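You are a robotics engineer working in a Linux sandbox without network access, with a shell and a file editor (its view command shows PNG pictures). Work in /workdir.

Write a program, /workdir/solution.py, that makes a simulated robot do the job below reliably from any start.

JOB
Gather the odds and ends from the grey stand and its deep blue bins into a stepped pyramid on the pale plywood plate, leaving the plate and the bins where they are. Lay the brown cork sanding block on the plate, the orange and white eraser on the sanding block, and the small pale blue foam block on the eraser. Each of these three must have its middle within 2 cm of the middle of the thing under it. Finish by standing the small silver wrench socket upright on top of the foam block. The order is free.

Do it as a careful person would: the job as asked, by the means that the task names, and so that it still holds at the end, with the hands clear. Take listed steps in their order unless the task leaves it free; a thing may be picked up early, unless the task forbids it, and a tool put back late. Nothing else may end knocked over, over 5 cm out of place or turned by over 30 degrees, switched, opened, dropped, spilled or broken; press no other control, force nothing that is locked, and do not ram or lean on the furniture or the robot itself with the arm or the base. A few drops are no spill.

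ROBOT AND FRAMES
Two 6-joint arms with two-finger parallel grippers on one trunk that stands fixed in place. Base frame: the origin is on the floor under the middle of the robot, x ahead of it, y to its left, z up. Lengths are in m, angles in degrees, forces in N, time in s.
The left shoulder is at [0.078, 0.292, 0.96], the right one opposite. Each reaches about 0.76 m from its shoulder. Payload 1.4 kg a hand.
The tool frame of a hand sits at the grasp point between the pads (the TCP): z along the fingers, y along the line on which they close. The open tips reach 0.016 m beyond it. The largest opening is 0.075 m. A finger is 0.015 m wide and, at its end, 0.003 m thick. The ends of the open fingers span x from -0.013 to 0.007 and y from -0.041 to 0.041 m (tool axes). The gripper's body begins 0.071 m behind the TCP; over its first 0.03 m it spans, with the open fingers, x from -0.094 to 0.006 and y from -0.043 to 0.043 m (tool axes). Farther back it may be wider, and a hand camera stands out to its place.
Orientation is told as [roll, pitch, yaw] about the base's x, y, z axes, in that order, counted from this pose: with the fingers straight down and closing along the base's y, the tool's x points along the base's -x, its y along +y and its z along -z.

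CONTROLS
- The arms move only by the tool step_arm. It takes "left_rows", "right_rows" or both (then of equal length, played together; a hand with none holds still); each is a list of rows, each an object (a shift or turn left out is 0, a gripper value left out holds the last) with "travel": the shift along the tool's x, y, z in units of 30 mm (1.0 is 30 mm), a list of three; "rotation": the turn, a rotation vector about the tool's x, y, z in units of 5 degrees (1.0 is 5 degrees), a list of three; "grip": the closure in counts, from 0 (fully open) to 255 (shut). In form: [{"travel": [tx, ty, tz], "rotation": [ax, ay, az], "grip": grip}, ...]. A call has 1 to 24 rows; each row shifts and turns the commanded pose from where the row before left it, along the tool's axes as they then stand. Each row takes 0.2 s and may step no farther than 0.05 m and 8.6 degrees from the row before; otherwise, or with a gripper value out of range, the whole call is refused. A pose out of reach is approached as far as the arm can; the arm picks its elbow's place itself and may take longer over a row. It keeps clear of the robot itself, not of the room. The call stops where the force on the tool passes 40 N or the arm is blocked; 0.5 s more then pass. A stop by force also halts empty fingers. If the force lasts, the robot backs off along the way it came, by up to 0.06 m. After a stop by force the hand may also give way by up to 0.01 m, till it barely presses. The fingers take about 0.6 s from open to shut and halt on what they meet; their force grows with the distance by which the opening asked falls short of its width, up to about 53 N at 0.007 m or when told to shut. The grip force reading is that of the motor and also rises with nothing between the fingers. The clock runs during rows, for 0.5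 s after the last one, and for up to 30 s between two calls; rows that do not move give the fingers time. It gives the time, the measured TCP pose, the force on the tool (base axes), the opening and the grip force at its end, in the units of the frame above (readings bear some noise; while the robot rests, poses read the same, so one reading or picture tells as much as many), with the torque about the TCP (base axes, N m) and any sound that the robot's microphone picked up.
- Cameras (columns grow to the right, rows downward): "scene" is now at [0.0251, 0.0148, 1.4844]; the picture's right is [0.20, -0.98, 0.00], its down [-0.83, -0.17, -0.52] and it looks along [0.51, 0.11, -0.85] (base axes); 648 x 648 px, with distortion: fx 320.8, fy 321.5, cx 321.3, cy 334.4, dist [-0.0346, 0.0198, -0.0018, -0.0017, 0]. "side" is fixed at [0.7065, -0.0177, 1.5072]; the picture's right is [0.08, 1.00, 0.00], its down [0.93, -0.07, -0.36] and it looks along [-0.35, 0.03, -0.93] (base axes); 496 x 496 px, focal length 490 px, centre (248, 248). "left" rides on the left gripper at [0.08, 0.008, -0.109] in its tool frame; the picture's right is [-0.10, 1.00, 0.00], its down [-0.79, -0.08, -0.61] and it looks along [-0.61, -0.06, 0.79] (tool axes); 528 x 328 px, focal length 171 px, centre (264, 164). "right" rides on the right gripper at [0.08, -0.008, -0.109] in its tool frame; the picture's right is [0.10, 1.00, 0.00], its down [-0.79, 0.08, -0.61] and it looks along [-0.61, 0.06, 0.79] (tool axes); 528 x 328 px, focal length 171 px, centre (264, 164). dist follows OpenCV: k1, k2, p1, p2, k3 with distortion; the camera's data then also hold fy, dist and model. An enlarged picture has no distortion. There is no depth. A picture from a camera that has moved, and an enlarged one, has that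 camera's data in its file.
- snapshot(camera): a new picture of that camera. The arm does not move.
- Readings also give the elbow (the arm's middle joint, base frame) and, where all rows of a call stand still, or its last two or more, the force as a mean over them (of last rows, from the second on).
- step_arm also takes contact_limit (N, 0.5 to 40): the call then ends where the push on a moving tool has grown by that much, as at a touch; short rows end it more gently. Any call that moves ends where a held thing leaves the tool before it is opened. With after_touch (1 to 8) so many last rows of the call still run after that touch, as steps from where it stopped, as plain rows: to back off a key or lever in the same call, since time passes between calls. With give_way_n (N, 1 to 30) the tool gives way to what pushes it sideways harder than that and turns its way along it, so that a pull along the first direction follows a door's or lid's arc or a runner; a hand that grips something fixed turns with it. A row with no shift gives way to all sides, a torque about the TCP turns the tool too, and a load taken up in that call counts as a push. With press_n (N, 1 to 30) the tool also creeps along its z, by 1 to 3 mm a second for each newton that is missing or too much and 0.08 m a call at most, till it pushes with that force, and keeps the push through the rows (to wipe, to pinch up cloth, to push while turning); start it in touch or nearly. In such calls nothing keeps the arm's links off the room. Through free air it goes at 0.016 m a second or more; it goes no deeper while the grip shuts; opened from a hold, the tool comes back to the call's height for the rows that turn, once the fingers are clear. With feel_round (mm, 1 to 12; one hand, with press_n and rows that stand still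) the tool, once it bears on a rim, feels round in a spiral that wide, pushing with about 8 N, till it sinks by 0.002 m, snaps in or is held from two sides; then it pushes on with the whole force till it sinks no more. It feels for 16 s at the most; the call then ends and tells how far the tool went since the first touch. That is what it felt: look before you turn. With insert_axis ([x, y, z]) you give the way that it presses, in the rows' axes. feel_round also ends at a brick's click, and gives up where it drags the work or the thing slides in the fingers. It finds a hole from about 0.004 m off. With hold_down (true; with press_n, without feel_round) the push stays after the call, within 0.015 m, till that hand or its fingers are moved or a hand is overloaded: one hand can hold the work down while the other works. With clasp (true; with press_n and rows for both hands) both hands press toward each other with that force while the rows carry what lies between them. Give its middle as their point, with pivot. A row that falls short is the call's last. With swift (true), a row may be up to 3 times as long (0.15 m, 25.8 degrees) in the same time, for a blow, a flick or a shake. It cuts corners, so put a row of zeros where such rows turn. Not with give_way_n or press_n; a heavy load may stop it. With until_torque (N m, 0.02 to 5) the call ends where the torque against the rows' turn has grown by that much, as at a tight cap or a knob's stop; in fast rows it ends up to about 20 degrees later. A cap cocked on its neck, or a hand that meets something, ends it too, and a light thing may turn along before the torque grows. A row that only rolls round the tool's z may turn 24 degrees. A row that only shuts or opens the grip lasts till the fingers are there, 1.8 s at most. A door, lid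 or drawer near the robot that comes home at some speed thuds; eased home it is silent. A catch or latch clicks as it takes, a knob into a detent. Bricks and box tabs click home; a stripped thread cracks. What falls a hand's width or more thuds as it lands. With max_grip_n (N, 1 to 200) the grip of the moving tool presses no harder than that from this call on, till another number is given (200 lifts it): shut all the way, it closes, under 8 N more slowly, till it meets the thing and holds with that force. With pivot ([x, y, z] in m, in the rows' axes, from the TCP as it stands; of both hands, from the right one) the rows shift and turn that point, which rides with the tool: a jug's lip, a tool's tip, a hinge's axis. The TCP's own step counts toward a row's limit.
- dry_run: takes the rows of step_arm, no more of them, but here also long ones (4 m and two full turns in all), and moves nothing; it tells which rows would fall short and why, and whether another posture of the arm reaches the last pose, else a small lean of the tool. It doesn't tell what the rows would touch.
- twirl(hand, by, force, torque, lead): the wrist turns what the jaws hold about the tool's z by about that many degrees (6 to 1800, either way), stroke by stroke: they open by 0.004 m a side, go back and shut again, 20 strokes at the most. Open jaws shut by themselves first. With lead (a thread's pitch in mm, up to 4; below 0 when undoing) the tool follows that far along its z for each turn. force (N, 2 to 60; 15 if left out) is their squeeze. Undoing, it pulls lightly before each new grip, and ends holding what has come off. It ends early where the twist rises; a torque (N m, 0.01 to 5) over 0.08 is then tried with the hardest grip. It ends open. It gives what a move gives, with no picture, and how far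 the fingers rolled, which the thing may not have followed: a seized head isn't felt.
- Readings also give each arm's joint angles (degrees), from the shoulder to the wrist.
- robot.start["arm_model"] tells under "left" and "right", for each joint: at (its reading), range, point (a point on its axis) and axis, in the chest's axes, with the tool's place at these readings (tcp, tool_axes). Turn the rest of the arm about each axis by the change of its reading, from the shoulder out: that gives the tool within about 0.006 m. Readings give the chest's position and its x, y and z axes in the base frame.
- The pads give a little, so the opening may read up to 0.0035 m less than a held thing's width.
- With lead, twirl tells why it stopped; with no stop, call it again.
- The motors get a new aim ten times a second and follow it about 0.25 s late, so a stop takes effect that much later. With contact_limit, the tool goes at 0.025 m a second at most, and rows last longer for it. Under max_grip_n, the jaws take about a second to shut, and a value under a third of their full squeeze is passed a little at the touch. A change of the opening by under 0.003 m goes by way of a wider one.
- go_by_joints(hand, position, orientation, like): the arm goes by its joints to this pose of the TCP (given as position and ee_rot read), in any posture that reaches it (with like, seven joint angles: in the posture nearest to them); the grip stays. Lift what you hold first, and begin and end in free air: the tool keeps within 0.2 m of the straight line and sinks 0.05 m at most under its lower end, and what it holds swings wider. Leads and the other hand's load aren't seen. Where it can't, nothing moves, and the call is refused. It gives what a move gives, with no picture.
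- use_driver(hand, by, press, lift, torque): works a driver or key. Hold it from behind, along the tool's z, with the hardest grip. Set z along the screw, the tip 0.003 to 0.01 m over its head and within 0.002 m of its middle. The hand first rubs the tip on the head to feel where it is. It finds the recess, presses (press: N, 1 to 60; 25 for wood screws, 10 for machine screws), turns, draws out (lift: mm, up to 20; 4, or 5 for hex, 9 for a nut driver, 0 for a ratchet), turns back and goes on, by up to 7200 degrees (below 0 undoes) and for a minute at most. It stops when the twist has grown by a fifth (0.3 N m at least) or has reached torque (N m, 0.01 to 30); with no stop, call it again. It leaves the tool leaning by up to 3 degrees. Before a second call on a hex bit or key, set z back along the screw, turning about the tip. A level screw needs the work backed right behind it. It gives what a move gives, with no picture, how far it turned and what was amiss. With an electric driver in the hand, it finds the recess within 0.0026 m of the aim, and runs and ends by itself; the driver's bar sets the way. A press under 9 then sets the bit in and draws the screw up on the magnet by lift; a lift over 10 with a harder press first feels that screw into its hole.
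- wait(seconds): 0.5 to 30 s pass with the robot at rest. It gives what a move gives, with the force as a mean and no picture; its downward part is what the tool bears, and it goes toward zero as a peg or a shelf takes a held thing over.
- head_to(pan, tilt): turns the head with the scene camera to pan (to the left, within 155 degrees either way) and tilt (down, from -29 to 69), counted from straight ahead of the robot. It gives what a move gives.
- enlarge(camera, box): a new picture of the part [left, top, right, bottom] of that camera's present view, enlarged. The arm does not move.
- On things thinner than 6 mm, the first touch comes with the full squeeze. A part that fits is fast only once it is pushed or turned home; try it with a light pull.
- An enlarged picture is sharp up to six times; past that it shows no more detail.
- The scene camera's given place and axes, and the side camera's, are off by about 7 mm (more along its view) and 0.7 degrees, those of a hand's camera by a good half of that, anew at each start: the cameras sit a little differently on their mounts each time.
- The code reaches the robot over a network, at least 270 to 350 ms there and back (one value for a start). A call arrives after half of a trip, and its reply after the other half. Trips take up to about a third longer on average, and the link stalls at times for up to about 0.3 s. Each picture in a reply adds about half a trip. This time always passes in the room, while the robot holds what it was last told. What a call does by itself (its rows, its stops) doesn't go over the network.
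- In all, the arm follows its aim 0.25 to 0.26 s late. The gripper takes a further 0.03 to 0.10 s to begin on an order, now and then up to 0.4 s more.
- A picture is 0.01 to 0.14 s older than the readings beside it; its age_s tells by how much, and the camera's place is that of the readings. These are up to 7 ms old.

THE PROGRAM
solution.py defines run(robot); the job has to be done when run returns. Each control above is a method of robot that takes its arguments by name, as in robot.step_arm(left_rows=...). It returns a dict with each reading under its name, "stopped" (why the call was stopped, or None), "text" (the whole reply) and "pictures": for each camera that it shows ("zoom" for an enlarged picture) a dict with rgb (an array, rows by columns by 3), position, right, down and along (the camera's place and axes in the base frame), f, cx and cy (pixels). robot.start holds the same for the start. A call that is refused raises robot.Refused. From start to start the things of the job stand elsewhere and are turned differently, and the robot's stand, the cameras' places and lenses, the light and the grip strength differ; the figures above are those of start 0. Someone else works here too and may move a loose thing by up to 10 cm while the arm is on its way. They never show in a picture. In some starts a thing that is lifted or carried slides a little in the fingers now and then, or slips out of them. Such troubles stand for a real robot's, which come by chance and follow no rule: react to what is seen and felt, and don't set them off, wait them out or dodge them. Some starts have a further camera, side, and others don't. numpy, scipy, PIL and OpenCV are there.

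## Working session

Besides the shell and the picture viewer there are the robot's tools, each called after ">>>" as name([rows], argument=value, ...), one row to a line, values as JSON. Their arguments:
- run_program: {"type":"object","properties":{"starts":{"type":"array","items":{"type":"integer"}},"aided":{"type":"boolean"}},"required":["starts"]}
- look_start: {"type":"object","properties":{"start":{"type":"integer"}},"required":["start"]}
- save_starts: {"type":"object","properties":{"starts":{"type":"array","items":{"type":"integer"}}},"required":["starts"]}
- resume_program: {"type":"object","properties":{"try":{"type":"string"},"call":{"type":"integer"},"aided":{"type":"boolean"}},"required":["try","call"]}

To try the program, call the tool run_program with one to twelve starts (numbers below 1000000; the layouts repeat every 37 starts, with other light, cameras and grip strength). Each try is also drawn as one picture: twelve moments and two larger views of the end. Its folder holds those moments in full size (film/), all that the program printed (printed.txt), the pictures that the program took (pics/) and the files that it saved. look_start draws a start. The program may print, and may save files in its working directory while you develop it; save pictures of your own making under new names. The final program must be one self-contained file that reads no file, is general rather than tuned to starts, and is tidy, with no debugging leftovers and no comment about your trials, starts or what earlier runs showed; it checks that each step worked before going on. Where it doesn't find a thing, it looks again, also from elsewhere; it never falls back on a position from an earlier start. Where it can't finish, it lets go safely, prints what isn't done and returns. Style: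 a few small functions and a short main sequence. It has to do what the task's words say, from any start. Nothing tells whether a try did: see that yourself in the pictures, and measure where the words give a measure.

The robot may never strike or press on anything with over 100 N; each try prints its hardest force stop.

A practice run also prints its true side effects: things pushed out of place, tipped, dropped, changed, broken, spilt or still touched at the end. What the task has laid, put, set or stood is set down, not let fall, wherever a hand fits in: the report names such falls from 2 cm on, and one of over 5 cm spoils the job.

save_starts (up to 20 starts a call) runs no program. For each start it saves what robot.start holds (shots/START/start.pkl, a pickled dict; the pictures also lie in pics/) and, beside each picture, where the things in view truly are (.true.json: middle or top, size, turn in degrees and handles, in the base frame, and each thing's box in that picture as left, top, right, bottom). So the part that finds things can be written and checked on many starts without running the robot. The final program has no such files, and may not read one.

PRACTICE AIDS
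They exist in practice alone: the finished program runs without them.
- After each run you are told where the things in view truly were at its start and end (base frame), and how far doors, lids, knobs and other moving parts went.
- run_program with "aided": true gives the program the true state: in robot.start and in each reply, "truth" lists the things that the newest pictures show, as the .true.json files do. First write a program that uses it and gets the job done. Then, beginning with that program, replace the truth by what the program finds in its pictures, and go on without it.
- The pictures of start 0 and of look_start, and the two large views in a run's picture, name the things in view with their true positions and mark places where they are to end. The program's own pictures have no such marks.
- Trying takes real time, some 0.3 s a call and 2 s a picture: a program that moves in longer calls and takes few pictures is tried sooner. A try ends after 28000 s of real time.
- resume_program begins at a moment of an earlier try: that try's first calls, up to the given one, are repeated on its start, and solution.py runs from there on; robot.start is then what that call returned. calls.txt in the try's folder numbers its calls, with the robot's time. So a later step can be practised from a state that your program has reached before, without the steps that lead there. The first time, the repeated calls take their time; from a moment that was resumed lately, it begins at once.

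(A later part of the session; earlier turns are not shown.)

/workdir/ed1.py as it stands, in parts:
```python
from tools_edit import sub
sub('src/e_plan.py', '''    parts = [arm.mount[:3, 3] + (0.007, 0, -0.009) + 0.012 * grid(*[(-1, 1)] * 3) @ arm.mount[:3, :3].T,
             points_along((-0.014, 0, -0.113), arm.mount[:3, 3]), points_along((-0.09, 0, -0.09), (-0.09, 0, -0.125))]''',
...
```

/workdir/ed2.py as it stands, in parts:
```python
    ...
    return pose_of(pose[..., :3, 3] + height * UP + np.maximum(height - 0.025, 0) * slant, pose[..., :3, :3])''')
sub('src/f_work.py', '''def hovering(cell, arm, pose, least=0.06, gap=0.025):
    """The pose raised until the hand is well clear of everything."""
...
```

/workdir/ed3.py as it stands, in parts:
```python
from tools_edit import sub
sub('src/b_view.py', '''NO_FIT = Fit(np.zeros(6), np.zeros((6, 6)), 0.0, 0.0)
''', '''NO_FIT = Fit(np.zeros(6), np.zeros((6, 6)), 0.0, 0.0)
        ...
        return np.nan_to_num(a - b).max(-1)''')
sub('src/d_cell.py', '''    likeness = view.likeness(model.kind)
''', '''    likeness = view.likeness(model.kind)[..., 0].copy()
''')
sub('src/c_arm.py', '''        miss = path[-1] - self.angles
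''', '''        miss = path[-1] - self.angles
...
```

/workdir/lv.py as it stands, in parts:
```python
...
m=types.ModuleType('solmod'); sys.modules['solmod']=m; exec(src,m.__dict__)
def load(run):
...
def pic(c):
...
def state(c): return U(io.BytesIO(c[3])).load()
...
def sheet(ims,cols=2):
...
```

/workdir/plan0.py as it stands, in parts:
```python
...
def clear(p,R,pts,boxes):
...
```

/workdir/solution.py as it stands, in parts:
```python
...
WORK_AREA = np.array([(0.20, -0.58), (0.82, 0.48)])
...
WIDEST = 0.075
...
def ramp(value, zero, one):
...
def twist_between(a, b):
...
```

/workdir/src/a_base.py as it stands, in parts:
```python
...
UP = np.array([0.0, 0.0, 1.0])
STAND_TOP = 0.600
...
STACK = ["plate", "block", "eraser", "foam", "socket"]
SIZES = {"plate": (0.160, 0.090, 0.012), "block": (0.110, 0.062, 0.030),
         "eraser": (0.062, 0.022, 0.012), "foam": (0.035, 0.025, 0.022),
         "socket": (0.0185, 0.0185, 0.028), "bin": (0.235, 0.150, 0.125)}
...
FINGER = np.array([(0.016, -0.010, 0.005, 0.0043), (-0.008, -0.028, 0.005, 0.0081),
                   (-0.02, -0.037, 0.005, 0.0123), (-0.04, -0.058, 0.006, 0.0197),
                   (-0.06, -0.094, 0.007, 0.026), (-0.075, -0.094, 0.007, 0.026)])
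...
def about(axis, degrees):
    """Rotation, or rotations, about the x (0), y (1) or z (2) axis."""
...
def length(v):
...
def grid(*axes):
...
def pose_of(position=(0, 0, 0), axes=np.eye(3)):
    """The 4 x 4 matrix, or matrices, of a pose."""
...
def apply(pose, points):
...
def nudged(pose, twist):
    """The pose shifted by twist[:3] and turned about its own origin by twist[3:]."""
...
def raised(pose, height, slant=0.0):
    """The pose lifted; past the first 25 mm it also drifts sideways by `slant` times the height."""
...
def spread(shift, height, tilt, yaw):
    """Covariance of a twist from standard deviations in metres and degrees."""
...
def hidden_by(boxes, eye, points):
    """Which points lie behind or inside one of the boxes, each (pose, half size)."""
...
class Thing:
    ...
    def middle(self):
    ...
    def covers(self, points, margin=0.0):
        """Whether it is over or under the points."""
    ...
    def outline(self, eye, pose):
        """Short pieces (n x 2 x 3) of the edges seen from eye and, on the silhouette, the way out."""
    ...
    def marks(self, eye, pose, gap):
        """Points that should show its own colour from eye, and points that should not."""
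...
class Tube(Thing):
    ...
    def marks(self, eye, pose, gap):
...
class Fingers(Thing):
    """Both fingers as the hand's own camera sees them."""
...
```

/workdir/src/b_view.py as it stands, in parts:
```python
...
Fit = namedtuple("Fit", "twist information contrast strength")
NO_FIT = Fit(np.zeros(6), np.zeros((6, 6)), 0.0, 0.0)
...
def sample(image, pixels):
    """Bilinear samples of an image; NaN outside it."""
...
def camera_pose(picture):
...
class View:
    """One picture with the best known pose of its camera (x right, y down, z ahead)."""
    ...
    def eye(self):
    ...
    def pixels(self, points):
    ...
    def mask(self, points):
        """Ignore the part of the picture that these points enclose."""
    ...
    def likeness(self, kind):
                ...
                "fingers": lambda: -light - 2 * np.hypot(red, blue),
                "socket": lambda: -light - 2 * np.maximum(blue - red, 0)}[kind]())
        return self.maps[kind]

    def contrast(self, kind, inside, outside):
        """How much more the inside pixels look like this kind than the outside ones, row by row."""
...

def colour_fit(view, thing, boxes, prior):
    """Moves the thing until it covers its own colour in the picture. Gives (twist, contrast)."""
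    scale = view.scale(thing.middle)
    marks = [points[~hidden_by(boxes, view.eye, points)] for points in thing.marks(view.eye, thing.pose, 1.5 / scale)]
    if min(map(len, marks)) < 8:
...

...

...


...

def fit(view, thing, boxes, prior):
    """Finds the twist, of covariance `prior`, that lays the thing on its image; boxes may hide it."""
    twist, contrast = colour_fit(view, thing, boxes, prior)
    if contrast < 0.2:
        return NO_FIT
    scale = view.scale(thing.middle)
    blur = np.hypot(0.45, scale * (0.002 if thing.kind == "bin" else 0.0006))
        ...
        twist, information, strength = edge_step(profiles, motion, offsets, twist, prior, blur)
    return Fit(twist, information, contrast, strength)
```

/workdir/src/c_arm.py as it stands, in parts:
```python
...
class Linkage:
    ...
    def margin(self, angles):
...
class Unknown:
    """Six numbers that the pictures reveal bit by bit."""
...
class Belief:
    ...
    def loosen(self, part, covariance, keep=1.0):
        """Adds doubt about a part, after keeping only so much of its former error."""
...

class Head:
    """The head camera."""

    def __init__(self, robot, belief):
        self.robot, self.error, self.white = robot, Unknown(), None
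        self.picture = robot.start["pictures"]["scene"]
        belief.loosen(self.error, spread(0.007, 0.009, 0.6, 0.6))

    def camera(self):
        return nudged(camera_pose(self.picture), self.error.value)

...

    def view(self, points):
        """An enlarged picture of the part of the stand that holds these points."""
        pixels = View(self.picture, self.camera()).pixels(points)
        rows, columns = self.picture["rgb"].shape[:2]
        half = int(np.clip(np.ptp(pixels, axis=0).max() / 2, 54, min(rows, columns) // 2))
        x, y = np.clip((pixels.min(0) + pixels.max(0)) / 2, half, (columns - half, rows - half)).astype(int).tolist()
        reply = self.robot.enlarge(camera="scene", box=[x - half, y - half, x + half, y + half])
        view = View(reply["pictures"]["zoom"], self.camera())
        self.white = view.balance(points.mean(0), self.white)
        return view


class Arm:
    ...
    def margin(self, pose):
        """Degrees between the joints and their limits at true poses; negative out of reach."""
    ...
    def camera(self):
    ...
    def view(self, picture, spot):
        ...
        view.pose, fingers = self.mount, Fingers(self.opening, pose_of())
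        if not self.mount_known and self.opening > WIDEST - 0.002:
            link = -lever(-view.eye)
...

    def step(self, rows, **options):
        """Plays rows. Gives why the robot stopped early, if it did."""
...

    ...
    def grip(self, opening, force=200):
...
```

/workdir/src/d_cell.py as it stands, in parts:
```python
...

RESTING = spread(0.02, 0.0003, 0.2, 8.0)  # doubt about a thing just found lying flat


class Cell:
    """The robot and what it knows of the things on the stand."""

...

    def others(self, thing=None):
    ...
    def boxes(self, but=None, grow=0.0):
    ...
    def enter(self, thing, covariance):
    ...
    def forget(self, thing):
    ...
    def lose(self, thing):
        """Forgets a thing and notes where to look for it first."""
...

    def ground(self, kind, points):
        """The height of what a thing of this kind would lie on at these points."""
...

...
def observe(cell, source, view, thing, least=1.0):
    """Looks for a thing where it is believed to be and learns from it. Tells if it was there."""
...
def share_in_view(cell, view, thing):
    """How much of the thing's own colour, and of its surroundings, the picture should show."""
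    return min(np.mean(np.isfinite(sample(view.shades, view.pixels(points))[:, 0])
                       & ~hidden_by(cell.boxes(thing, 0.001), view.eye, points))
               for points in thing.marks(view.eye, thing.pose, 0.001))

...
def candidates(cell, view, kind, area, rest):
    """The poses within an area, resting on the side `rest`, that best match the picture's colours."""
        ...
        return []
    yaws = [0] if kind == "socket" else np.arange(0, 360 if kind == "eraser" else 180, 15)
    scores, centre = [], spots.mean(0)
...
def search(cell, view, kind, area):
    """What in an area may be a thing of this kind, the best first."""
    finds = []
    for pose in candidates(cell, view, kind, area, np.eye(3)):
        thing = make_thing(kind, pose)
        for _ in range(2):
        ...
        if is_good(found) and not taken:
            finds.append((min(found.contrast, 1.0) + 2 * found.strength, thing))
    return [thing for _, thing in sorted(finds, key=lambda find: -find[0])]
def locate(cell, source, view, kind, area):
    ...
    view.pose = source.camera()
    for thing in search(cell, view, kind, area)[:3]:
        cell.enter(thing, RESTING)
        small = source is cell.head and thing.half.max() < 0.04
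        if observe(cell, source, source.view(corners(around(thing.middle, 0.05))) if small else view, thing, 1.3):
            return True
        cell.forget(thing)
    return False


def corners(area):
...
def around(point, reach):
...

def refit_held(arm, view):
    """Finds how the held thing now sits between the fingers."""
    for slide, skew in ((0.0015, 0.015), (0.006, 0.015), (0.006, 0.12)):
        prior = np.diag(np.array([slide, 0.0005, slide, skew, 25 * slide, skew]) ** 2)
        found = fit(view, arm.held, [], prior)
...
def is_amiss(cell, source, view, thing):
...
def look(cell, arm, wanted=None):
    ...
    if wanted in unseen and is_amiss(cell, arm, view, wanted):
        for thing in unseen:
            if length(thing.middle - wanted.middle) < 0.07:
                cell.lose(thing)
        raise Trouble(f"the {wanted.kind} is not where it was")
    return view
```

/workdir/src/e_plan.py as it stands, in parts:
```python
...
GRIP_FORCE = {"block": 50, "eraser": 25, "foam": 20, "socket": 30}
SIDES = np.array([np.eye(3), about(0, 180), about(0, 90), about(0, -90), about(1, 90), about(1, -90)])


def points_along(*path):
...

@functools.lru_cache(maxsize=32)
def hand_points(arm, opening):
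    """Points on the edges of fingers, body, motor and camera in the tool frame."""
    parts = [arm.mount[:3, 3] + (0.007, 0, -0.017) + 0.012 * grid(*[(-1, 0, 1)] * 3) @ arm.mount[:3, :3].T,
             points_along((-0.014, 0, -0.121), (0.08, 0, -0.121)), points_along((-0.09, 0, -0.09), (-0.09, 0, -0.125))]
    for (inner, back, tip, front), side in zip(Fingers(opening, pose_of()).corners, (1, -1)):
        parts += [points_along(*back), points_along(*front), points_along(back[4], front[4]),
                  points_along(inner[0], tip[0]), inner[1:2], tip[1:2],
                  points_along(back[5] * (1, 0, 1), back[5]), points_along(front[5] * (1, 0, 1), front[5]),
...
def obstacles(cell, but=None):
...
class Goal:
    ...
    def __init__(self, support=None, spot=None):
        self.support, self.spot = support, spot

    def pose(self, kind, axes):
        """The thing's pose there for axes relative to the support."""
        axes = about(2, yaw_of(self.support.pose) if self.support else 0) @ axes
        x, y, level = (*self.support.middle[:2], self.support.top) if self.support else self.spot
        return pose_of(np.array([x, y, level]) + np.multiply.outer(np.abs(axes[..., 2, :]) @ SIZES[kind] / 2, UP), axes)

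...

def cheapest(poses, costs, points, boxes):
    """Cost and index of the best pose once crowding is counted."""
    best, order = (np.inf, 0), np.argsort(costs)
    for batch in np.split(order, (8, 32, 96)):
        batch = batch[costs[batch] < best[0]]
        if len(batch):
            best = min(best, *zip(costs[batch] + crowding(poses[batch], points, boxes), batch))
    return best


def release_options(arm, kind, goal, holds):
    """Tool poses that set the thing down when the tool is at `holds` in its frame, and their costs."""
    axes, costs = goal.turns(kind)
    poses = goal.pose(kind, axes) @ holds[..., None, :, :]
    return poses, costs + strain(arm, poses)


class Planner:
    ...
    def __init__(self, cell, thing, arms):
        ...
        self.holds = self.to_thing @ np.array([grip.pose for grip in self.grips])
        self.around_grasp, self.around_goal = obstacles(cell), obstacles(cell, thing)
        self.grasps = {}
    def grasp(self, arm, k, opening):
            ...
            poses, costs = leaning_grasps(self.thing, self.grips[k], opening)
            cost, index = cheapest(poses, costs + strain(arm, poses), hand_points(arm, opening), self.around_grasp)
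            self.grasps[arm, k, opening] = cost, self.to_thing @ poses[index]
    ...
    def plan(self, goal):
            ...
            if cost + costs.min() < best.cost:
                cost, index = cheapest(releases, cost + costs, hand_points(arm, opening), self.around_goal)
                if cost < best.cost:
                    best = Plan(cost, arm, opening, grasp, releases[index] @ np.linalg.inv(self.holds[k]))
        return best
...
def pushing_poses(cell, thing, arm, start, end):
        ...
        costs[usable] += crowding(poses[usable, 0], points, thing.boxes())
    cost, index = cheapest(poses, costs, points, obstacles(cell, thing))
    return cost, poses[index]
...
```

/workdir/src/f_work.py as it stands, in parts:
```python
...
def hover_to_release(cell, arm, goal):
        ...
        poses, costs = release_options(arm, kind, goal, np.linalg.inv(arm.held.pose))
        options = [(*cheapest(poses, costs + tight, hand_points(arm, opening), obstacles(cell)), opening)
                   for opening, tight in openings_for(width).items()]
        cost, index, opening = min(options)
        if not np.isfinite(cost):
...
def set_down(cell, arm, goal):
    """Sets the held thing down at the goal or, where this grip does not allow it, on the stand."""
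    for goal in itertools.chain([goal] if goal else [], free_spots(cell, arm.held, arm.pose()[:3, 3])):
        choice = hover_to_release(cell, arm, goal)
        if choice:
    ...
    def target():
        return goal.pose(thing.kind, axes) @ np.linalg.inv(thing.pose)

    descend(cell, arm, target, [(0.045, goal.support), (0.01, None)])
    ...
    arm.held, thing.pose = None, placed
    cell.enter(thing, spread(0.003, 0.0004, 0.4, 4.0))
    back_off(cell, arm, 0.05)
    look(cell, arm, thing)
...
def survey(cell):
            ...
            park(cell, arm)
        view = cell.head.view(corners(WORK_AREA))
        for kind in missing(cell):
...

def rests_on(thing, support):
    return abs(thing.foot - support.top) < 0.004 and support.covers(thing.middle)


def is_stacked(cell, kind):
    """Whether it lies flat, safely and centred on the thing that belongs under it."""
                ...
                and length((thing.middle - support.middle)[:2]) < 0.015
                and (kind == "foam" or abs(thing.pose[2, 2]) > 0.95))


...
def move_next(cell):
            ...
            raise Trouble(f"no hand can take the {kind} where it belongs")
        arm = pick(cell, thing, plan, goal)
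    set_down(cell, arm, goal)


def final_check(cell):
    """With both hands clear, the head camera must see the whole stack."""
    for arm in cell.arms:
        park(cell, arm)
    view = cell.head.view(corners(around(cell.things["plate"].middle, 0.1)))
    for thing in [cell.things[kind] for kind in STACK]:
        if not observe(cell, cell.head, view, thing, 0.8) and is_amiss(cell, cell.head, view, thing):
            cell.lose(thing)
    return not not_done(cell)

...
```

View /tmp/lv.png

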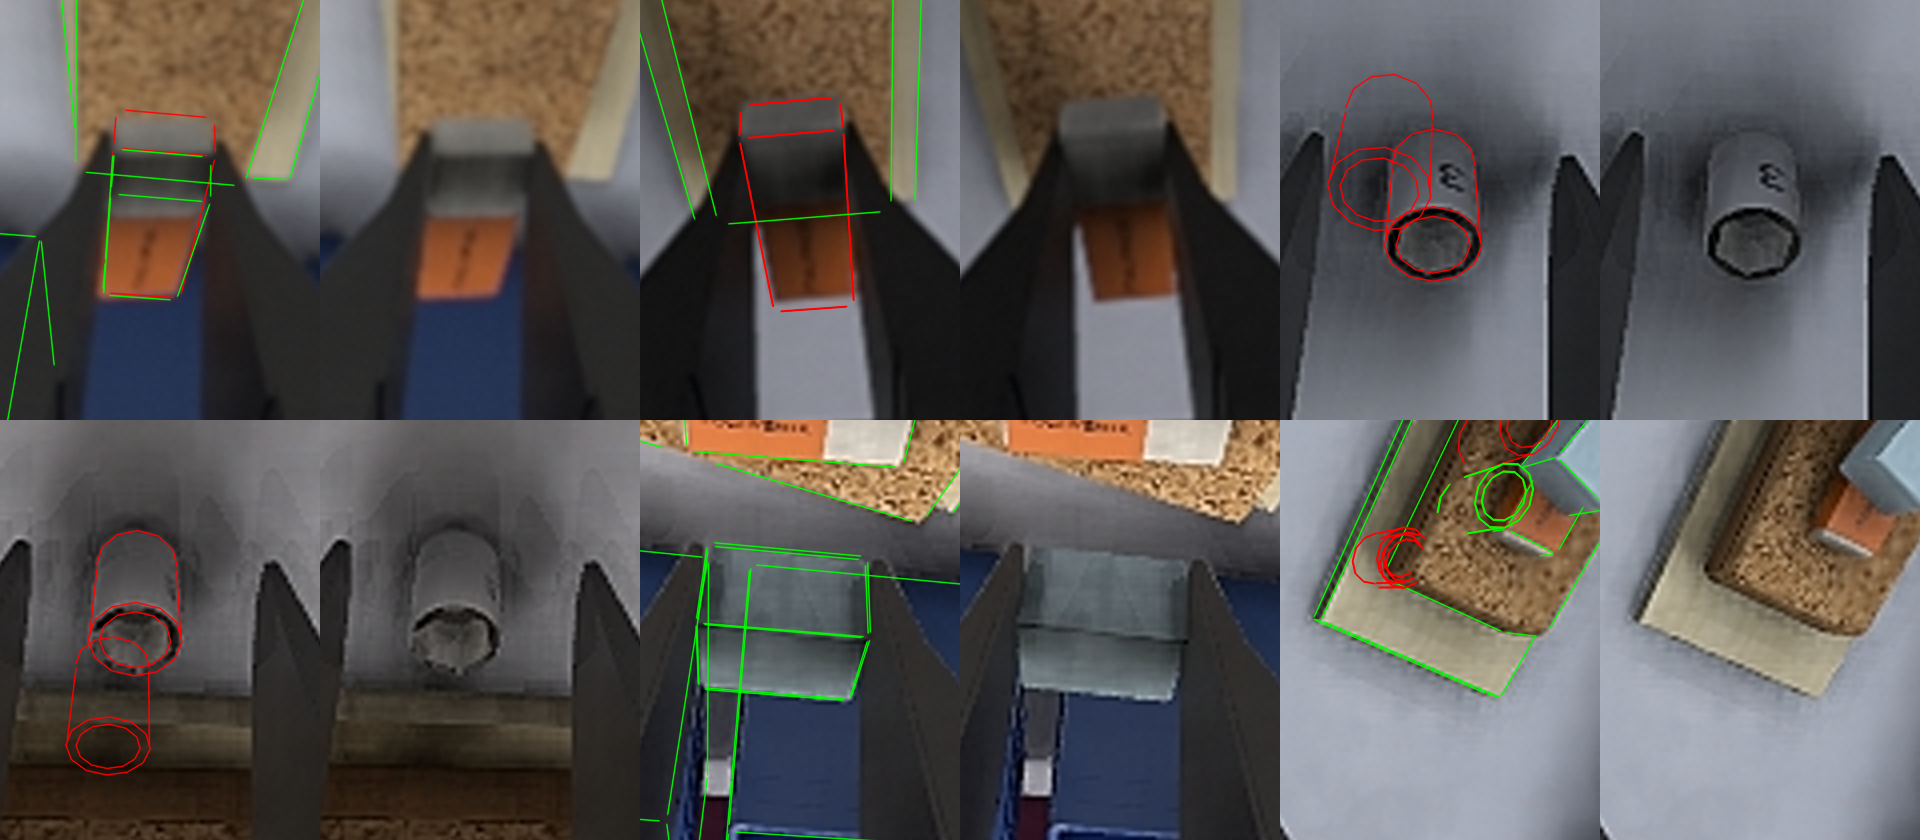

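```bash
cd /workdir && cat > ed4.py <<'EOF'
from tools_edit import sub
# F4: marks that are masked do not count
sub('src/b_view.py', '''def colour_fit(view, thing, boxes, prior):''', '''def in_view(view, points, boxes):
    return np.isfinite(sample(view.shades, view.pixels(points))[:, 0]) & ~hidden_by(boxes, view.eye, points)


def colour_fit(view, thing, boxes, prior):''')
sub('src/b_view.py', '''    marks = [points[~hidden_by(boxes, view.eye, points)] for points in thing.marks(view.eye, thing.pose, 1.5 / scale)]''',
'''    marks = [points[in_view(view, points, boxes)] for points in thing.marks(view.eye, thing.pose, 1.5 / scale)]''')
sub('src/d_cell.py', '''    return min(np.mean(np.isfinite(sample(view.shades, view.pixels(points))[:, 0])
                       & ~hidden_by(cell.boxes(thing, 0.001), view.eye, points))
               for points in thing.marks(view.eye, thing.pose, 0.001))''',
'''    return min(in_view(view, points, cell.boxes(thing, 0.001)).mean() for points in thing.marks(view.eye, thing.pose, 0.001))''')
# F1, F6
sub('src/e_plan.py', '''def cheapest(poses, costs, points, boxes):
    """Cost and index of the best pose once crowding is counted."""
    best, order = (np.inf, 0), np.argsort(costs)
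    for batch in np.split(order, (8, 32, 96)):
        batch = batch[costs[batch] < best[0]]
        if len(batch):
            best = min(best, *zip(costs[batch] + crowding(poses[batch], points, boxes), batch))
    return best


def release_options(arm, kind, goal, holds):
    """Tool poses that set the thing down when the tool is at `holds` in its frame, and their costs."""
    axes, costs = goal.turns(kind)
    poses = goal.pose(kind, axes) @ holds[..., None, :, :]
    return poses, costs + strain(arm, poses)
''', '''def cheapest(poses, costs, *shapes):
    """Cost and index of the best pose, counting the worst crowding of the shapes, each (points, boxes)."""
    best, order = (np.inf, 0), np.argsort(costs)
    for batch in np.split(order, (8, 32, 96)):
        batch = batch[costs[batch] < best[0]]
        if len(batch):
            best = min(best, *zip(costs[batch] + np.max([crowding(poses[batch], *shape) for shape in shapes], 0), batch))
    return best


def releasing(kind, goal, axes, holds):
    """Tool poses that set a thing down with the tool at `holds` in its frame, and its fall if the tips stick out."""
    poses = goal.pose(kind, axes) @ holds
    tips = apply(poses, grid(FINGER[0, 1:3], (-0.02, 0.02), FINGER[:1, 0]))
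    falls = np.maximum(goal.level + 0.002 - tips[..., 2].min(-1), 0)
    return raised(poses, falls[..., None]), falls


def release_options(arm, kind, goal, holds):
    """Tool poses for all the ways in which the thing may lie at the goal, and their costs."""
    axes, costs = goal.turns(kind)
    poses, falls = releasing(kind, goal, axes, holds[..., None, :, :])
    return poses, costs + strain(arm, poses) + np.where(falls < 0.015, 600 * falls, np.inf)
''')
sub('src/e_plan.py', '''        self.support, self.spot = support, spot

''', '''        self.support, self.spot = support, spot

    @property
    def level(self):
        return self.support.top if self.support else STAND_TOP

''')
sub('src/e_plan.py', '''        x, y, level = (*self.support.middle[:2], self.support.top) if self.support else self.spot
        return pose_of(np.array([x, y, level]) + np.multiply.outer(np.abs(axes[..., 2, :]) @ SIZES[kind] / 2, UP), axes)''',
'''        foot = np.r_[(self.support.middle if self.support else self.spot)[:2], self.level]
        return pose_of(foot + np.multiply.outer(np.abs(axes[..., 2, :]) @ SIZES[kind] / 2, UP), axes)''')
sub('src/e_plan.py', '''        self.around_grasp, self.around_goal = obstacles(cell), obstacles(cell, thing)''',
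'''        self.everything, self.others = obstacles(cell), obstacles(cell, thing)''')
sub('src/e_plan.py', '''            cost, index = cheapest(poses, costs + strain(arm, poses), hand_points(arm, opening), self.around_grasp)''',
'''            cost, index = cheapest(poses, costs + strain(arm, poses), (hand_points(arm, opening), self.everything),
                                   (finger_points(self.grips[k].width), self.others))''')
sub('src/e_plan.py', '''                cost, index = cheapest(releases, cost + costs, hand_points(arm, opening), self.around_goal)
                if cost < best.cost:
                    best = Plan(cost, arm, opening, grasp, releases[index] @ np.linalg.inv(self.holds[k]))''',
'''                cost, index = cheapest(releases, cost + costs, (hand_points(arm, opening), self.others),
                                       (finger_points(self.grips[k].width), self.others))
                if cost < best.cost:
                    best = Plan(cost, arm, opening, grasp, goal.pose(self.thing.kind, goal.turns(self.thing.kind)[0][index]))''')
sub('src/e_plan.py', '''@functools.lru_cache(maxsize=32)
def hand_points''', '''@functools.lru_cache(maxsize=32)
def finger_points(opening):
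    """Points on the long inner edges of the fingers, which sweep in as they close."""
    return np.vstack([points_along(*edge[1:]) for finger in Fingers(opening, pose_of()).corners for edge in finger[::2]])


@functools.lru_cache(maxsize=32)
def hand_points''')
sub('src/e_plan.py', '''    cost, index = cheapest(poses, costs, points, obstacles(cell, thing))''', '''    cost, index = cheapest(poses, costs, (points, obstacles(cell, thing)))''')
sub('src/f_work.py', '''        options = [(*cheapest(poses, costs + tight, hand_points(arm, opening), obstacles(cell)), opening)
                   for opening, tight in openings_for(width).items()]
        cost, index, opening = min(options)''', '''        boxes = obstacles(cell)
        cost, index, opening = min(
            (*cheapest(poses, costs + tight, (hand_points(arm, opening), boxes), (finger_points(width), boxes)), opening)
            for opening, tight in openings_for(width).items())''')
sub('src/f_work.py', '''        return goal.pose(thing.kind, axes) @ np.linalg.inv(thing.pose)
''', '''        return releasing(thing.kind, goal, axes, np.linalg.inv(thing.pose))[0]
''')
# F2
sub('src/d_cell.py', '''    def ground(self, kind, points):''', '''    def doubt_stack(self):
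        """Allows for the things on the plate having been nudged."""
        for thing in self.others(self.things.get("plate")):
            if thing.kind != "bin" and thing.foot > STAND_TOP + 0.008:
                self.belief.loosen(thing, spread(0.004, 0.0002, 0.1, 4.0))

    def ground(self, kind, points):''')
sub('src/f_work.py', '''    """Sets the held thing down at the goal or, where this grip does not allow it, on the stand."""
''', '''    """Sets the held thing down at the goal or, where this grip does not allow it, on the stand."""
    cell.doubt_stack()
''')
sub('src/f_work.py', '''    cell.enter(thing, spread(0.003, 0.0004, 0.4, 4.0))
''', '''    cell.enter(thing, spread(0.001, 0.0004, 0.4, 2.0) if goal.support else spread(0.004, 0.0004, 0.4, 4.0))
    cell.doubt_stack()
''')
sub('src/f_work.py', '''< 0.015
                and (kind == "foam" or abs(thing.pose[2, 2]) > 0.95))''', '''< 0.017 and abs(thing.pose[2, 2]) > 0.95)''')
# F5
sub('src/d_cell.py', '''        for thing in unseen:
            if length(thing.middle - wanted.middle) < 0.07:
                cell.lose(thing)
''', '''        for thing in sorted(unseen, key=lambda other: -other.top):
            if thing is wanted or (not cell.load_on(thing) and is_amiss(cell, arm, view, thing)):
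                cell.lose(thing)
''')
sub('src/d_cell.py', '''    def doubt_stack(self):''', '''    def load_on(self, thing):
        return [other for other in self.things.values() if rests_on(other, thing)]

    def doubt_stack(self):''')
sub('src/d_cell.py', '''class Cell:''', '''def rests_on(thing, support):
    return abs(thing.foot - support.top) < 0.004 and support.covers(thing.middle)


class Cell:''')
sub('src/f_work.py', '''def rests_on(thing, support):
    return abs(thing.foot - support.top) < 0.004 and support.covers(thing.middle)


''', '')
sub('src/f_work.py', '''    for thing in [cell.things[kind] for kind in STACK]:
        if not observe(cell, cell.head, view, thing, 0.8) and is_amiss(cell, cell.head, view, thing):
            cell.lose(thing)
''', '''    unseen = [thing for thing in map(cell.things.get, STACK) if not observe(cell, cell.head, view, thing, 0.8)]
    for thing in unseen[::-1]:
        if not cell.load_on(thing) and is_amiss(cell, cell.head, view, thing):
            cell.lose(thing)
''')
EOF
python ed4.py && ./build.sh && cat > sk1.py <<'EOF'
"""socket contrast under two kinds of marks, at logged fits"""
from lv import *
import glob
np.set_printoptions(precision=2,suppress=True,linewidth=200)
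ring=m.about(2,np.arange(0,360,20))[:,:,0]
def con(view,pose,ins,outs):
    end=m.UP*.014*np.sign((view.eye-pose[:3,3])@pose[:3,2])
    return float(view.contrast('socket',*[view.pixels(m.apply(pose,np.vstack([r*ring for r in rr])+end)) for rr in (ins,outs)]))
rows=[]
for d in sorted(glob.glob('runs/012_*')):
    calls,fits=load(d[5:])
    for n,c in enumerate(calls):
        if c[0]!='snapshot' or c[3] is None: continue
        fs=[f for f in fits if f[0]==n and f[1]=='socket' and f[3]>.42]
        if not fs: continue
        cell=state(c); arm=cell.arms[c[1]['camera']=='right']
        th=cell.things.get('socket'); 
        if th is None and not (arm.held and arm.held.kind=='socket'): continue
        view=arm.view(pic(c),cell.things['plate'].middle)
        if th is None: th=arm.held
        else: view.pose=arm.camera()
        pose=m.nudged(th.pose,fs[0][5])
        if np.abs(view.pixels(th.outline(view.eye,pose)[0]).mean((0,1))-fs[0][6].mean((0,1))).max()>1.5: continue
        rows.append((m.length(pose[:3,3]-view.eye),th is arm.held,fs[0][3],con(view,pose,(.002,.005),(.0085,.012)),con(view,pose,(.002,.005,.008),(.0115,.014)),con(view,pose,(.003,.006,.008),(.0115,.014))))
rows=np.array(rows)
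for lo,hi,h in ((0,.155,0),(.155,.2,0),(.2,.3,0),(.3,.5,0),(0,.2,1)):
    r=rows[(rows[:,0]>lo)&(rows[:,0]<=hi)&(rows[:,1]==h)]
    if len(r): print(lo,hi,h,len(r),'min',r[:,2:].min(0),'p20',np.percentile(r[:,2:],20,axis=0),'med',np.median(r[:,2:],0))
EOF
python sk1.py
```

```text
1684 solution.py
0 0.155 0 10 min [ 0.43 -0.08 -0.02 -0.02] p20 [ 0.5  -0.04  0.06  0.07] med [0.56 0.   0.37 0.39]
0.155 0.2 0 28 min [0.44 0.11 0.33 0.32] p20 [0.47 0.43 0.5  0.45] med [0.53 0.61 0.62 0.59]
0.2 0.3 0 38 min [0.44 0.   0.32 0.25] p20 [0.48 0.58 0.44 0.38] med [0.52 0.73 0.56 0.49]
0.3 0.5 0 9 min [0.43 0.31 0.2  0.18] p20 [0.45 0.43 0.32 0.29] med [0.47 0.56 0.47 0.4 ]
0 0.2 1 15 min [0.45 0.17 0.73 0.76] p20 [0.59 0.48 0.88 0.86] med [0.62 0.65 0.92 0.93]
```

```bash
cd /workdir && cat >> sk1.py <<'EOF'
EOF
sed -i 's/^        rows.append((m.length/        c0=view.pixels(pose[:3,3]); ims.append(cv2.resize(cv2.getRectSubPix(pic(c)["rgb"],(64,64),tuple(map(float,c0)))[...,::-1],None,fx=3,fy=3,interpolation=cv2.INTER_CUBIC))\n&/; s/^rows=\[\]/rows=[]; ims=[]/' sk1.py && cat >> sk1.py <<'EOF'
o=np.argsort(rows[:,4])[:24]
for k in o: cv2.putText(ims[k],'%.2f %.2f %.2f'%tuple(rows[k,2:5]),(2,14),0,.5,(0,255,255),1)
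cv2.imwrite('/tmp/lv.png',sheet([ims[k] for k in o],8)); print('ok')
EOF
python sk1.py | tail -1
```

```text
ok
```

View /tmp/lv.png

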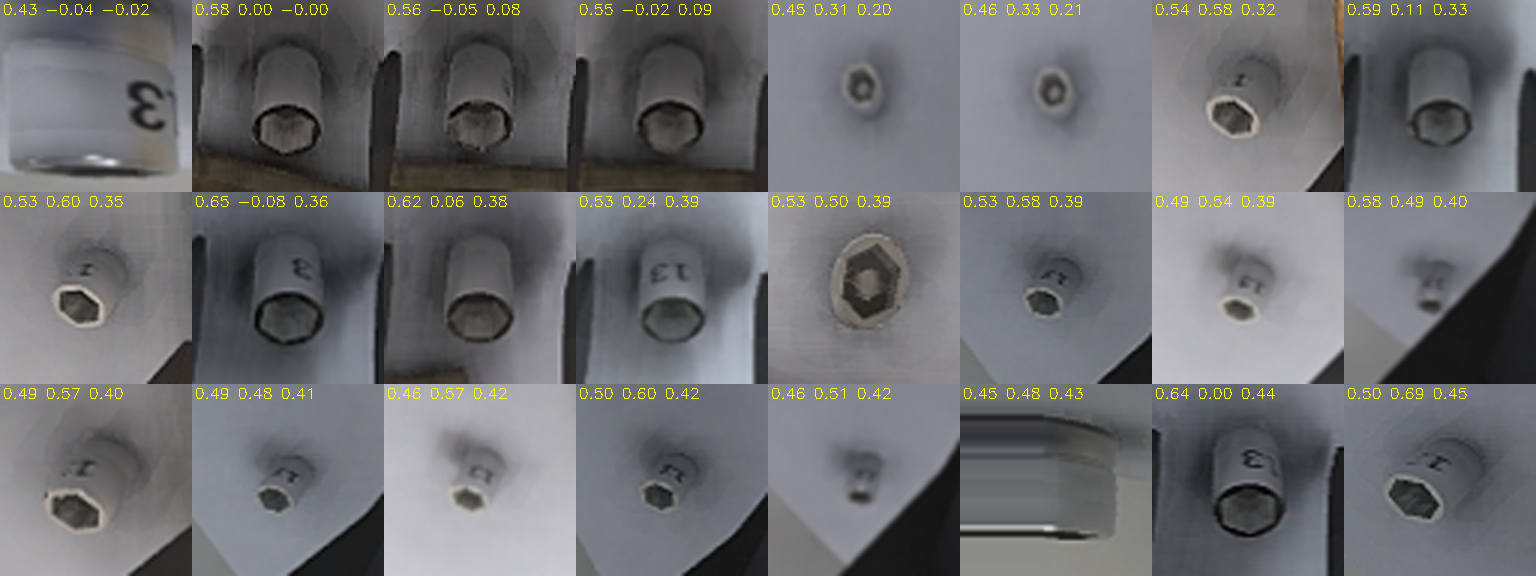

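```bash
cd /workdir && cat > ed5.py <<'EOF'
from tools_edit import sub
sub('src/b_view.py', '''def fit(view, thing, boxes, prior):
    """Finds the twist, of covariance `prior`, that lays the thing on its image; boxes may hide it."""
    twist, contrast = colour_fit(view, thing, boxes, prior)
    if contrast < 0.2:
        return NO_FIT
    scale''', '''def edge_fit(view, thing, boxes, prior, twist, contrast):
    scale''')
sub('src/b_view.py', '''    return Fit(twist, information, contrast, strength)
''', '''    return Fit(twist, information, contrast, strength)


def fit(view, thing, boxes, prior):
    """Finds the twist, of covariance `prior`, that lays the thing on its image; boxes may hide it."""
    twist, contrast = colour_fit(view, thing, boxes, prior)
    found = edge_fit(view, thing, boxes, prior, twist, contrast) if contrast > 0.2 else NO_FIT
    if thing.kind == "socket" and contrast < 0.5:
        # Close under the hand the rim mirrors the dark fingers, and only sharp edges tell.
        by_edges = edge_fit(view, thing, boxes, prior, np.zeros(6), 0.5)
        if by_edges.strength > max(0.48, found.strength - 0.05):
            return by_edges
    return found
''')
sub('src/b_view.py', '''                "socket": lambda: -light - 2 * np.maximum(blue - red, 0)}[kind]())''',
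'''                "socket": lambda: -light - 2 * np.maximum(blue - red, 0) + (light - 5) * ramp(red - blue, 0.3, 0.5),
            }[kind]())''')
sub('src/c_arm.py', '''class Head:
    """The head camera."""

    def __init__(self, robot, belief):
        self.robot, self.error, self.white = robot, Unknown(), None
        self.picture = robot.start["pictures"]["scene"]
''', '''def enlarged(robot, camera, pose, points):
    """An enlarged picture of the part of a camera's view that holds these points."""
    picture = robot.start["pictures"][camera]
    pixels, (rows, columns) = View(picture, pose).pixels(points), picture["rgb"].shape[:2]
    half = int(np.clip(np.ptp(pixels, axis=0).max() / 2, rows / 12, rows // 2))
    x, y = np.clip((pixels.min(0) + pixels.max(0)) / 2, half, (columns - half, rows - half)).astype(int).tolist()
    return robot.enlarge(camera=camera, box=[x - half, y - half, x + half, y + half])["pictures"]["zoom"]


class Head:
    """The head camera."""

    def __init__(self, robot, belief):
        self.robot, self.error, self.white = robot, Unknown(), None
''')
sub('src/c_arm.py', '''        return nudged(camera_pose(self.picture), self.error.value)''', '''        return nudged(camera_pose(self.robot.start["pictures"]["scene"]), self.error.value)''')
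sub('src/c_arm.py', '''    def view(self, points):
        """An enlarged picture of the part of the stand that holds these points."""
        pixels = View(self.picture, self.camera()).pixels(points)
        rows, columns = self.picture["rgb"].shape[:2]
        half = int(np.clip(np.ptp(pixels, axis=0).max() / 2, 54, min(rows, columns) // 2))
        x, y = np.clip((pixels.min(0) + pixels.max(0)) / 2, half, (columns - half, rows - half)).astype(int).tolist()
        reply = self.robot.enlarge(camera="scene", box=[x - half, y - half, x + half, y + half])
        view = View(reply["pictures"]["zoom"], self.camera())
''', '''    def close_up(self, points):
        view = View(enlarged(self.robot, "scene", self.camera(), points), self.camera())
''')
sub('src/c_arm.py', '''    def step(self, rows, **options):''', '''    def close_up(self, points):
        view = self.view(enlarged(self.robot, self.hand, self.camera(), points), points.mean(0))
        self.hide_load(view)
        return view

    def hide_load(self, view):
        """Masks the held thing in a view in the tool frame, and takes that view into the base frame."""
        if self.held:
            view.mask(apply(self.held.pose, grid(*[(-1, 1)] * 3) * self.held.half))
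        view.pose = self.camera()

    def step(self, rows, **options):''')
sub('src/c_arm.py', '''        if not self.mount_known and self.opening > WIDEST - 0.002:''', '''        if not self.mount_known and self.opening > WIDEST - 0.002 and view.focal < 250:''')
sub('src/d_cell.py', '''        refit_held(arm, view)
        view.mask(apply(arm.held.pose, grid(*[(-1, 1)] * 3) * arm.held.half))
    view.pose, unseen = arm.camera(), []
''', '''        refit_held(arm, view)
    arm.hide_load(view)
    unseen = []
''')
sub('src/f_work.py', 'cell.head.view(corners(WORK_AREA))', 'cell.head.close_up(corners(WORK_AREA))')
sub('src/f_work.py', 'cell.head.view(corners(around(', 'cell.head.close_up(corners(around(')
sub('src/d_cell.py', '''    finds = []
    for pose in candidates(cell, view, kind, area, np.eye(3)):
''', '''    finds, rests = [], RESTS[kind] if cell.seen_on_stand else [0]
    for pose in [pose for rest in SIDES[rests] for pose in candidates(cell, view, kind, area, rest)]:
''')
sub('src/d_cell.py', '''            finds.append((min(found.contrast, 1.0) + 2 * found.strength, thing))''',
'''            finds.append((min(found.contrast, 1.0) + 2 * found.strength + 0.06 * abs(pose[2, 2]), thing))''')
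sub('src/d_cell.py', '''    for thing in search(cell, view, kind, area)[:3]:
        cell.enter(thing, RESTING)
        small = source is cell.head and thing.half.max() < 0.04
        if observe(cell, source, source.view(corners(around(thing.middle, 0.05))) if small else view, thing, 1.3):
            return True
        cell.forget(thing)
    return False
''', '''    finds = search(cell, view, kind, area)
    for _ in range(3):
        if finds:
            best, spot = finds[:1], finds[0].middle
            finds = [other for other in finds if length(other.middle - spot) > 0.02]
            if max(SIZES[kind]) < 0.08:
                view = source.close_up(corners(around(spot, 0.06)))
                best = search(cell, view, kind, around(spot, 0.025))[:1]
            for thing in best:
                cell.enter(thing, RESTING)
                if observe(cell, source, view, thing, 1.45 if kind == "socket" else 1.3):
                    return True
                cell.forget(thing)
    return False
''')
sub('src/d_cell.py', '''    yaws = [0] if kind == "socket" else''', '''    yaws = [0] if kind == "socket" and rest[2, 2] > 0.5 else''')
sub('src/d_cell.py', '''RESTING = spread''', '''SIDES = np.array([np.eye(3), about(0, 180), about(0, 90), about(0, -90), about(1, 90), about(1, -90)])
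RESTS = {"bin": [0], "plate": [0], "block": [0, 2], "eraser": [0, 2], "foam": [0, 2, 4], "socket": [0, 2]}
RESTING = spread''')
sub('src/e_plan.py', '''SIDES = np.array([np.eye(3), about(0, 180), about(0, 90), about(0, -90), about(1, 90), about(1, -90)])
''', '')
# F7
sub('src/f_work.py', '''        arm = pick(cell, thing, plan, goal)
''', '''        try:
            arm = pick(cell, thing, plan, goal)
        except Trouble:
            cell.lose(thing)
            raise
''')
EOF
python ed5.py && ./build.sh && cat > exp2.py <<'EOF'


# ---- experiment: let each thing fall once on the way
_dropped = set()
@_wrap(_G, 'travel')
def _(old, cell, arm, goal):
    if arm.held and arm.held.kind not in _dropped and arm.held.kind in _DROP:
        k = arm.held.kind; _dropped.add(k); a = arm.pose()
        mid = nudged(a, twist_between(a, goal) * np.r_[_DROP[k], _DROP[k], 1, .7, .7, .7])
        mid = mid @ pose_of(axes=about(1, -25 if k != 'socket' else -40))
        mid = hovering(cell, arm, mid, 0.0)
        if arm.margin(mid) > 0: old(cell, arm, mid)
        _log('DROP', k)
        arm.grip(min(0.075, arm.opening + 0.02)); arm.grip(0.0)
    old(cell, arm, goal)
_DROP = {'eraser': 0.75, 'foam': 0.75, 'socket': 0.3}
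_run2 = _run
def _run(robot):
    _dropped.clear(); _run2(robot)
EOF
cat src/*.py tail.py exp2.py > solution.py && sed -n '/^def check_hold/,/^def pick/p' src/f_work.py
```

```text
1718 solution.py
def check_hold(arm):
    if not -0.006 < arm.opening - 2 * arm.held.extent(np.array([0, 1, 0])) < 0.007:
        kind, arm.held = arm.held.kind, None
        raise Trouble(f"the {kind} is not between the fingers")


def pick(cell, thing, plan, goal):
```

>>> run_program(starts=[8,14], aided=true)

```text
start 8: the program ran to its end; ended at 951 s after 434 calls; force stops 0; side effects: socket tipped; eraser tipped; offcut tipped; socket was dropped, not set down; eraser was dropped, not set down; offcut was dropped, not set down; picture: runs/013_start8/film.png
truly, at the start (base frame, m): sanding block middle [0.648, -0.02, 0.615], turned -180.0 degrees; plywood hatch blank middle [0.476, 0.058, 0.606], turned -174.0 degrees; eraser middle [0.387, 0.258, 0.61], turned -180.0 degrees; foam offcut middle [0.557, 0.238, 0.615], turned -180.0 degrees; wrench socket middle [0.521, -0.058, 0.614], turned -128.0 degrees; tubing bin middle [0.387, 0.258, 0.662], turned -180.0 degrees; spares bin middle [0.557, 0.258, 0.662], turned -180.0 degrees; maroon dust sheet middle [0.296, 0.501, 0.67], its own corners [[0.621, 0.533, 0.372], [-0.008, 0.516, 0.382], [-0.043, 0.474, 0.484], [0.615, 0.474, 0.492]], 7% lying open; blue parts bin middle [0.786, 0.263, 0.637], turned -169.0 degrees; spanner middle [0.788, 0.248, 0.608], turned -92.0 degrees
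truly, at the end (base frame, m): sanding block middle [0.472, 0.055, 0.627], turned -173.0 degrees; plywood hatch blank middle [0.476, 0.057, 0.606], turned -174.0 degrees; eraser middle [0.476, 0.058, 0.648], turned -174.0 degrees; foam offcut middle [0.475, 0.059, 0.665], turned -174.0 degrees; wrench socket middle [0.485, -0.186, 0.609], turned -167.0 degrees; tubing bin middle [0.387, 0.258, 0.662], turned -180.0 degrees
the eraser is not between the fingers
the foam is not between the fingers
the socket is not between the fingers
not found: socket
no hand can take the socket where it belongs
not found: socket
not found: socket
no hand can take the socket where it belongs
no hand can take the socket where it belongs
not found: socket
no hand can take the socket where it belongs
the right arm stopped: stopped in row 8 (right hand): the arm was blocked; the commanded pose is now the measured one
no hand can take the socket where it belongs
no hand can take the socket where it belongs
the right arm stopped: stopped in row 8 (right hand): the arm was blocked; the commanded pose is now the measured one
not found: socket
not found: socket
Not stacked: socket

start 14: the program ran to its end; ended at 400 s after 237 calls; force stops 0; side effects: none; picture: runs/013_start14/film.png
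truly, at the start (base frame, m): sanding block middle [0.672, -0.074, 0.615], turned 180.0 degrees; plywood hatch blank middle [0.383, -0.071, 0.606], turned -5.0 degrees; eraser middle [0.337, 0.266, 0.61], turned 180.0 degrees; foam offcut middle [0.507, 0.246, 0.615], turned 180.0 degrees; wrench socket middle [0.518, -0.1, 0.614], turned -80.0 degrees; tubing bin middle [0.337, 0.266, 0.662], turned 180.0 degrees; spares bin middle [0.507, 0.266, 0.662], turned 180.0 degrees; maroon dust sheet middle [0.247, 0.501, 0.67], its own corners [[0.571, 0.532, 0.372], [-0.058, 0.516, 0.382], [-0.092, 0.474, 0.484], [0.566, 0.474, 0.492]], 7% lying open
truly, at the end (base frame, m): sanding block middle [0.38, -0.075, 0.627], turned 174.0 degrees; plywood hatch blank middle [0.383, -0.073, 0.606], turned -4.0 degrees; eraser middle [0.405, -0.077, 0.648], turned -4.0 degrees; foam offcut middle [0.383, -0.075, 0.664], turned 171.0 degrees; wrench socket middle [0.385, -0.076, 0.689], turned -53.0 degrees; tubing bin middle [0.337, 0.266, 0.662], turned 180.0 degrees
the eraser is not between the fingers
the foam is not between the fingers
the socket is not between the fingers
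not found: socket
The stack stands.
```

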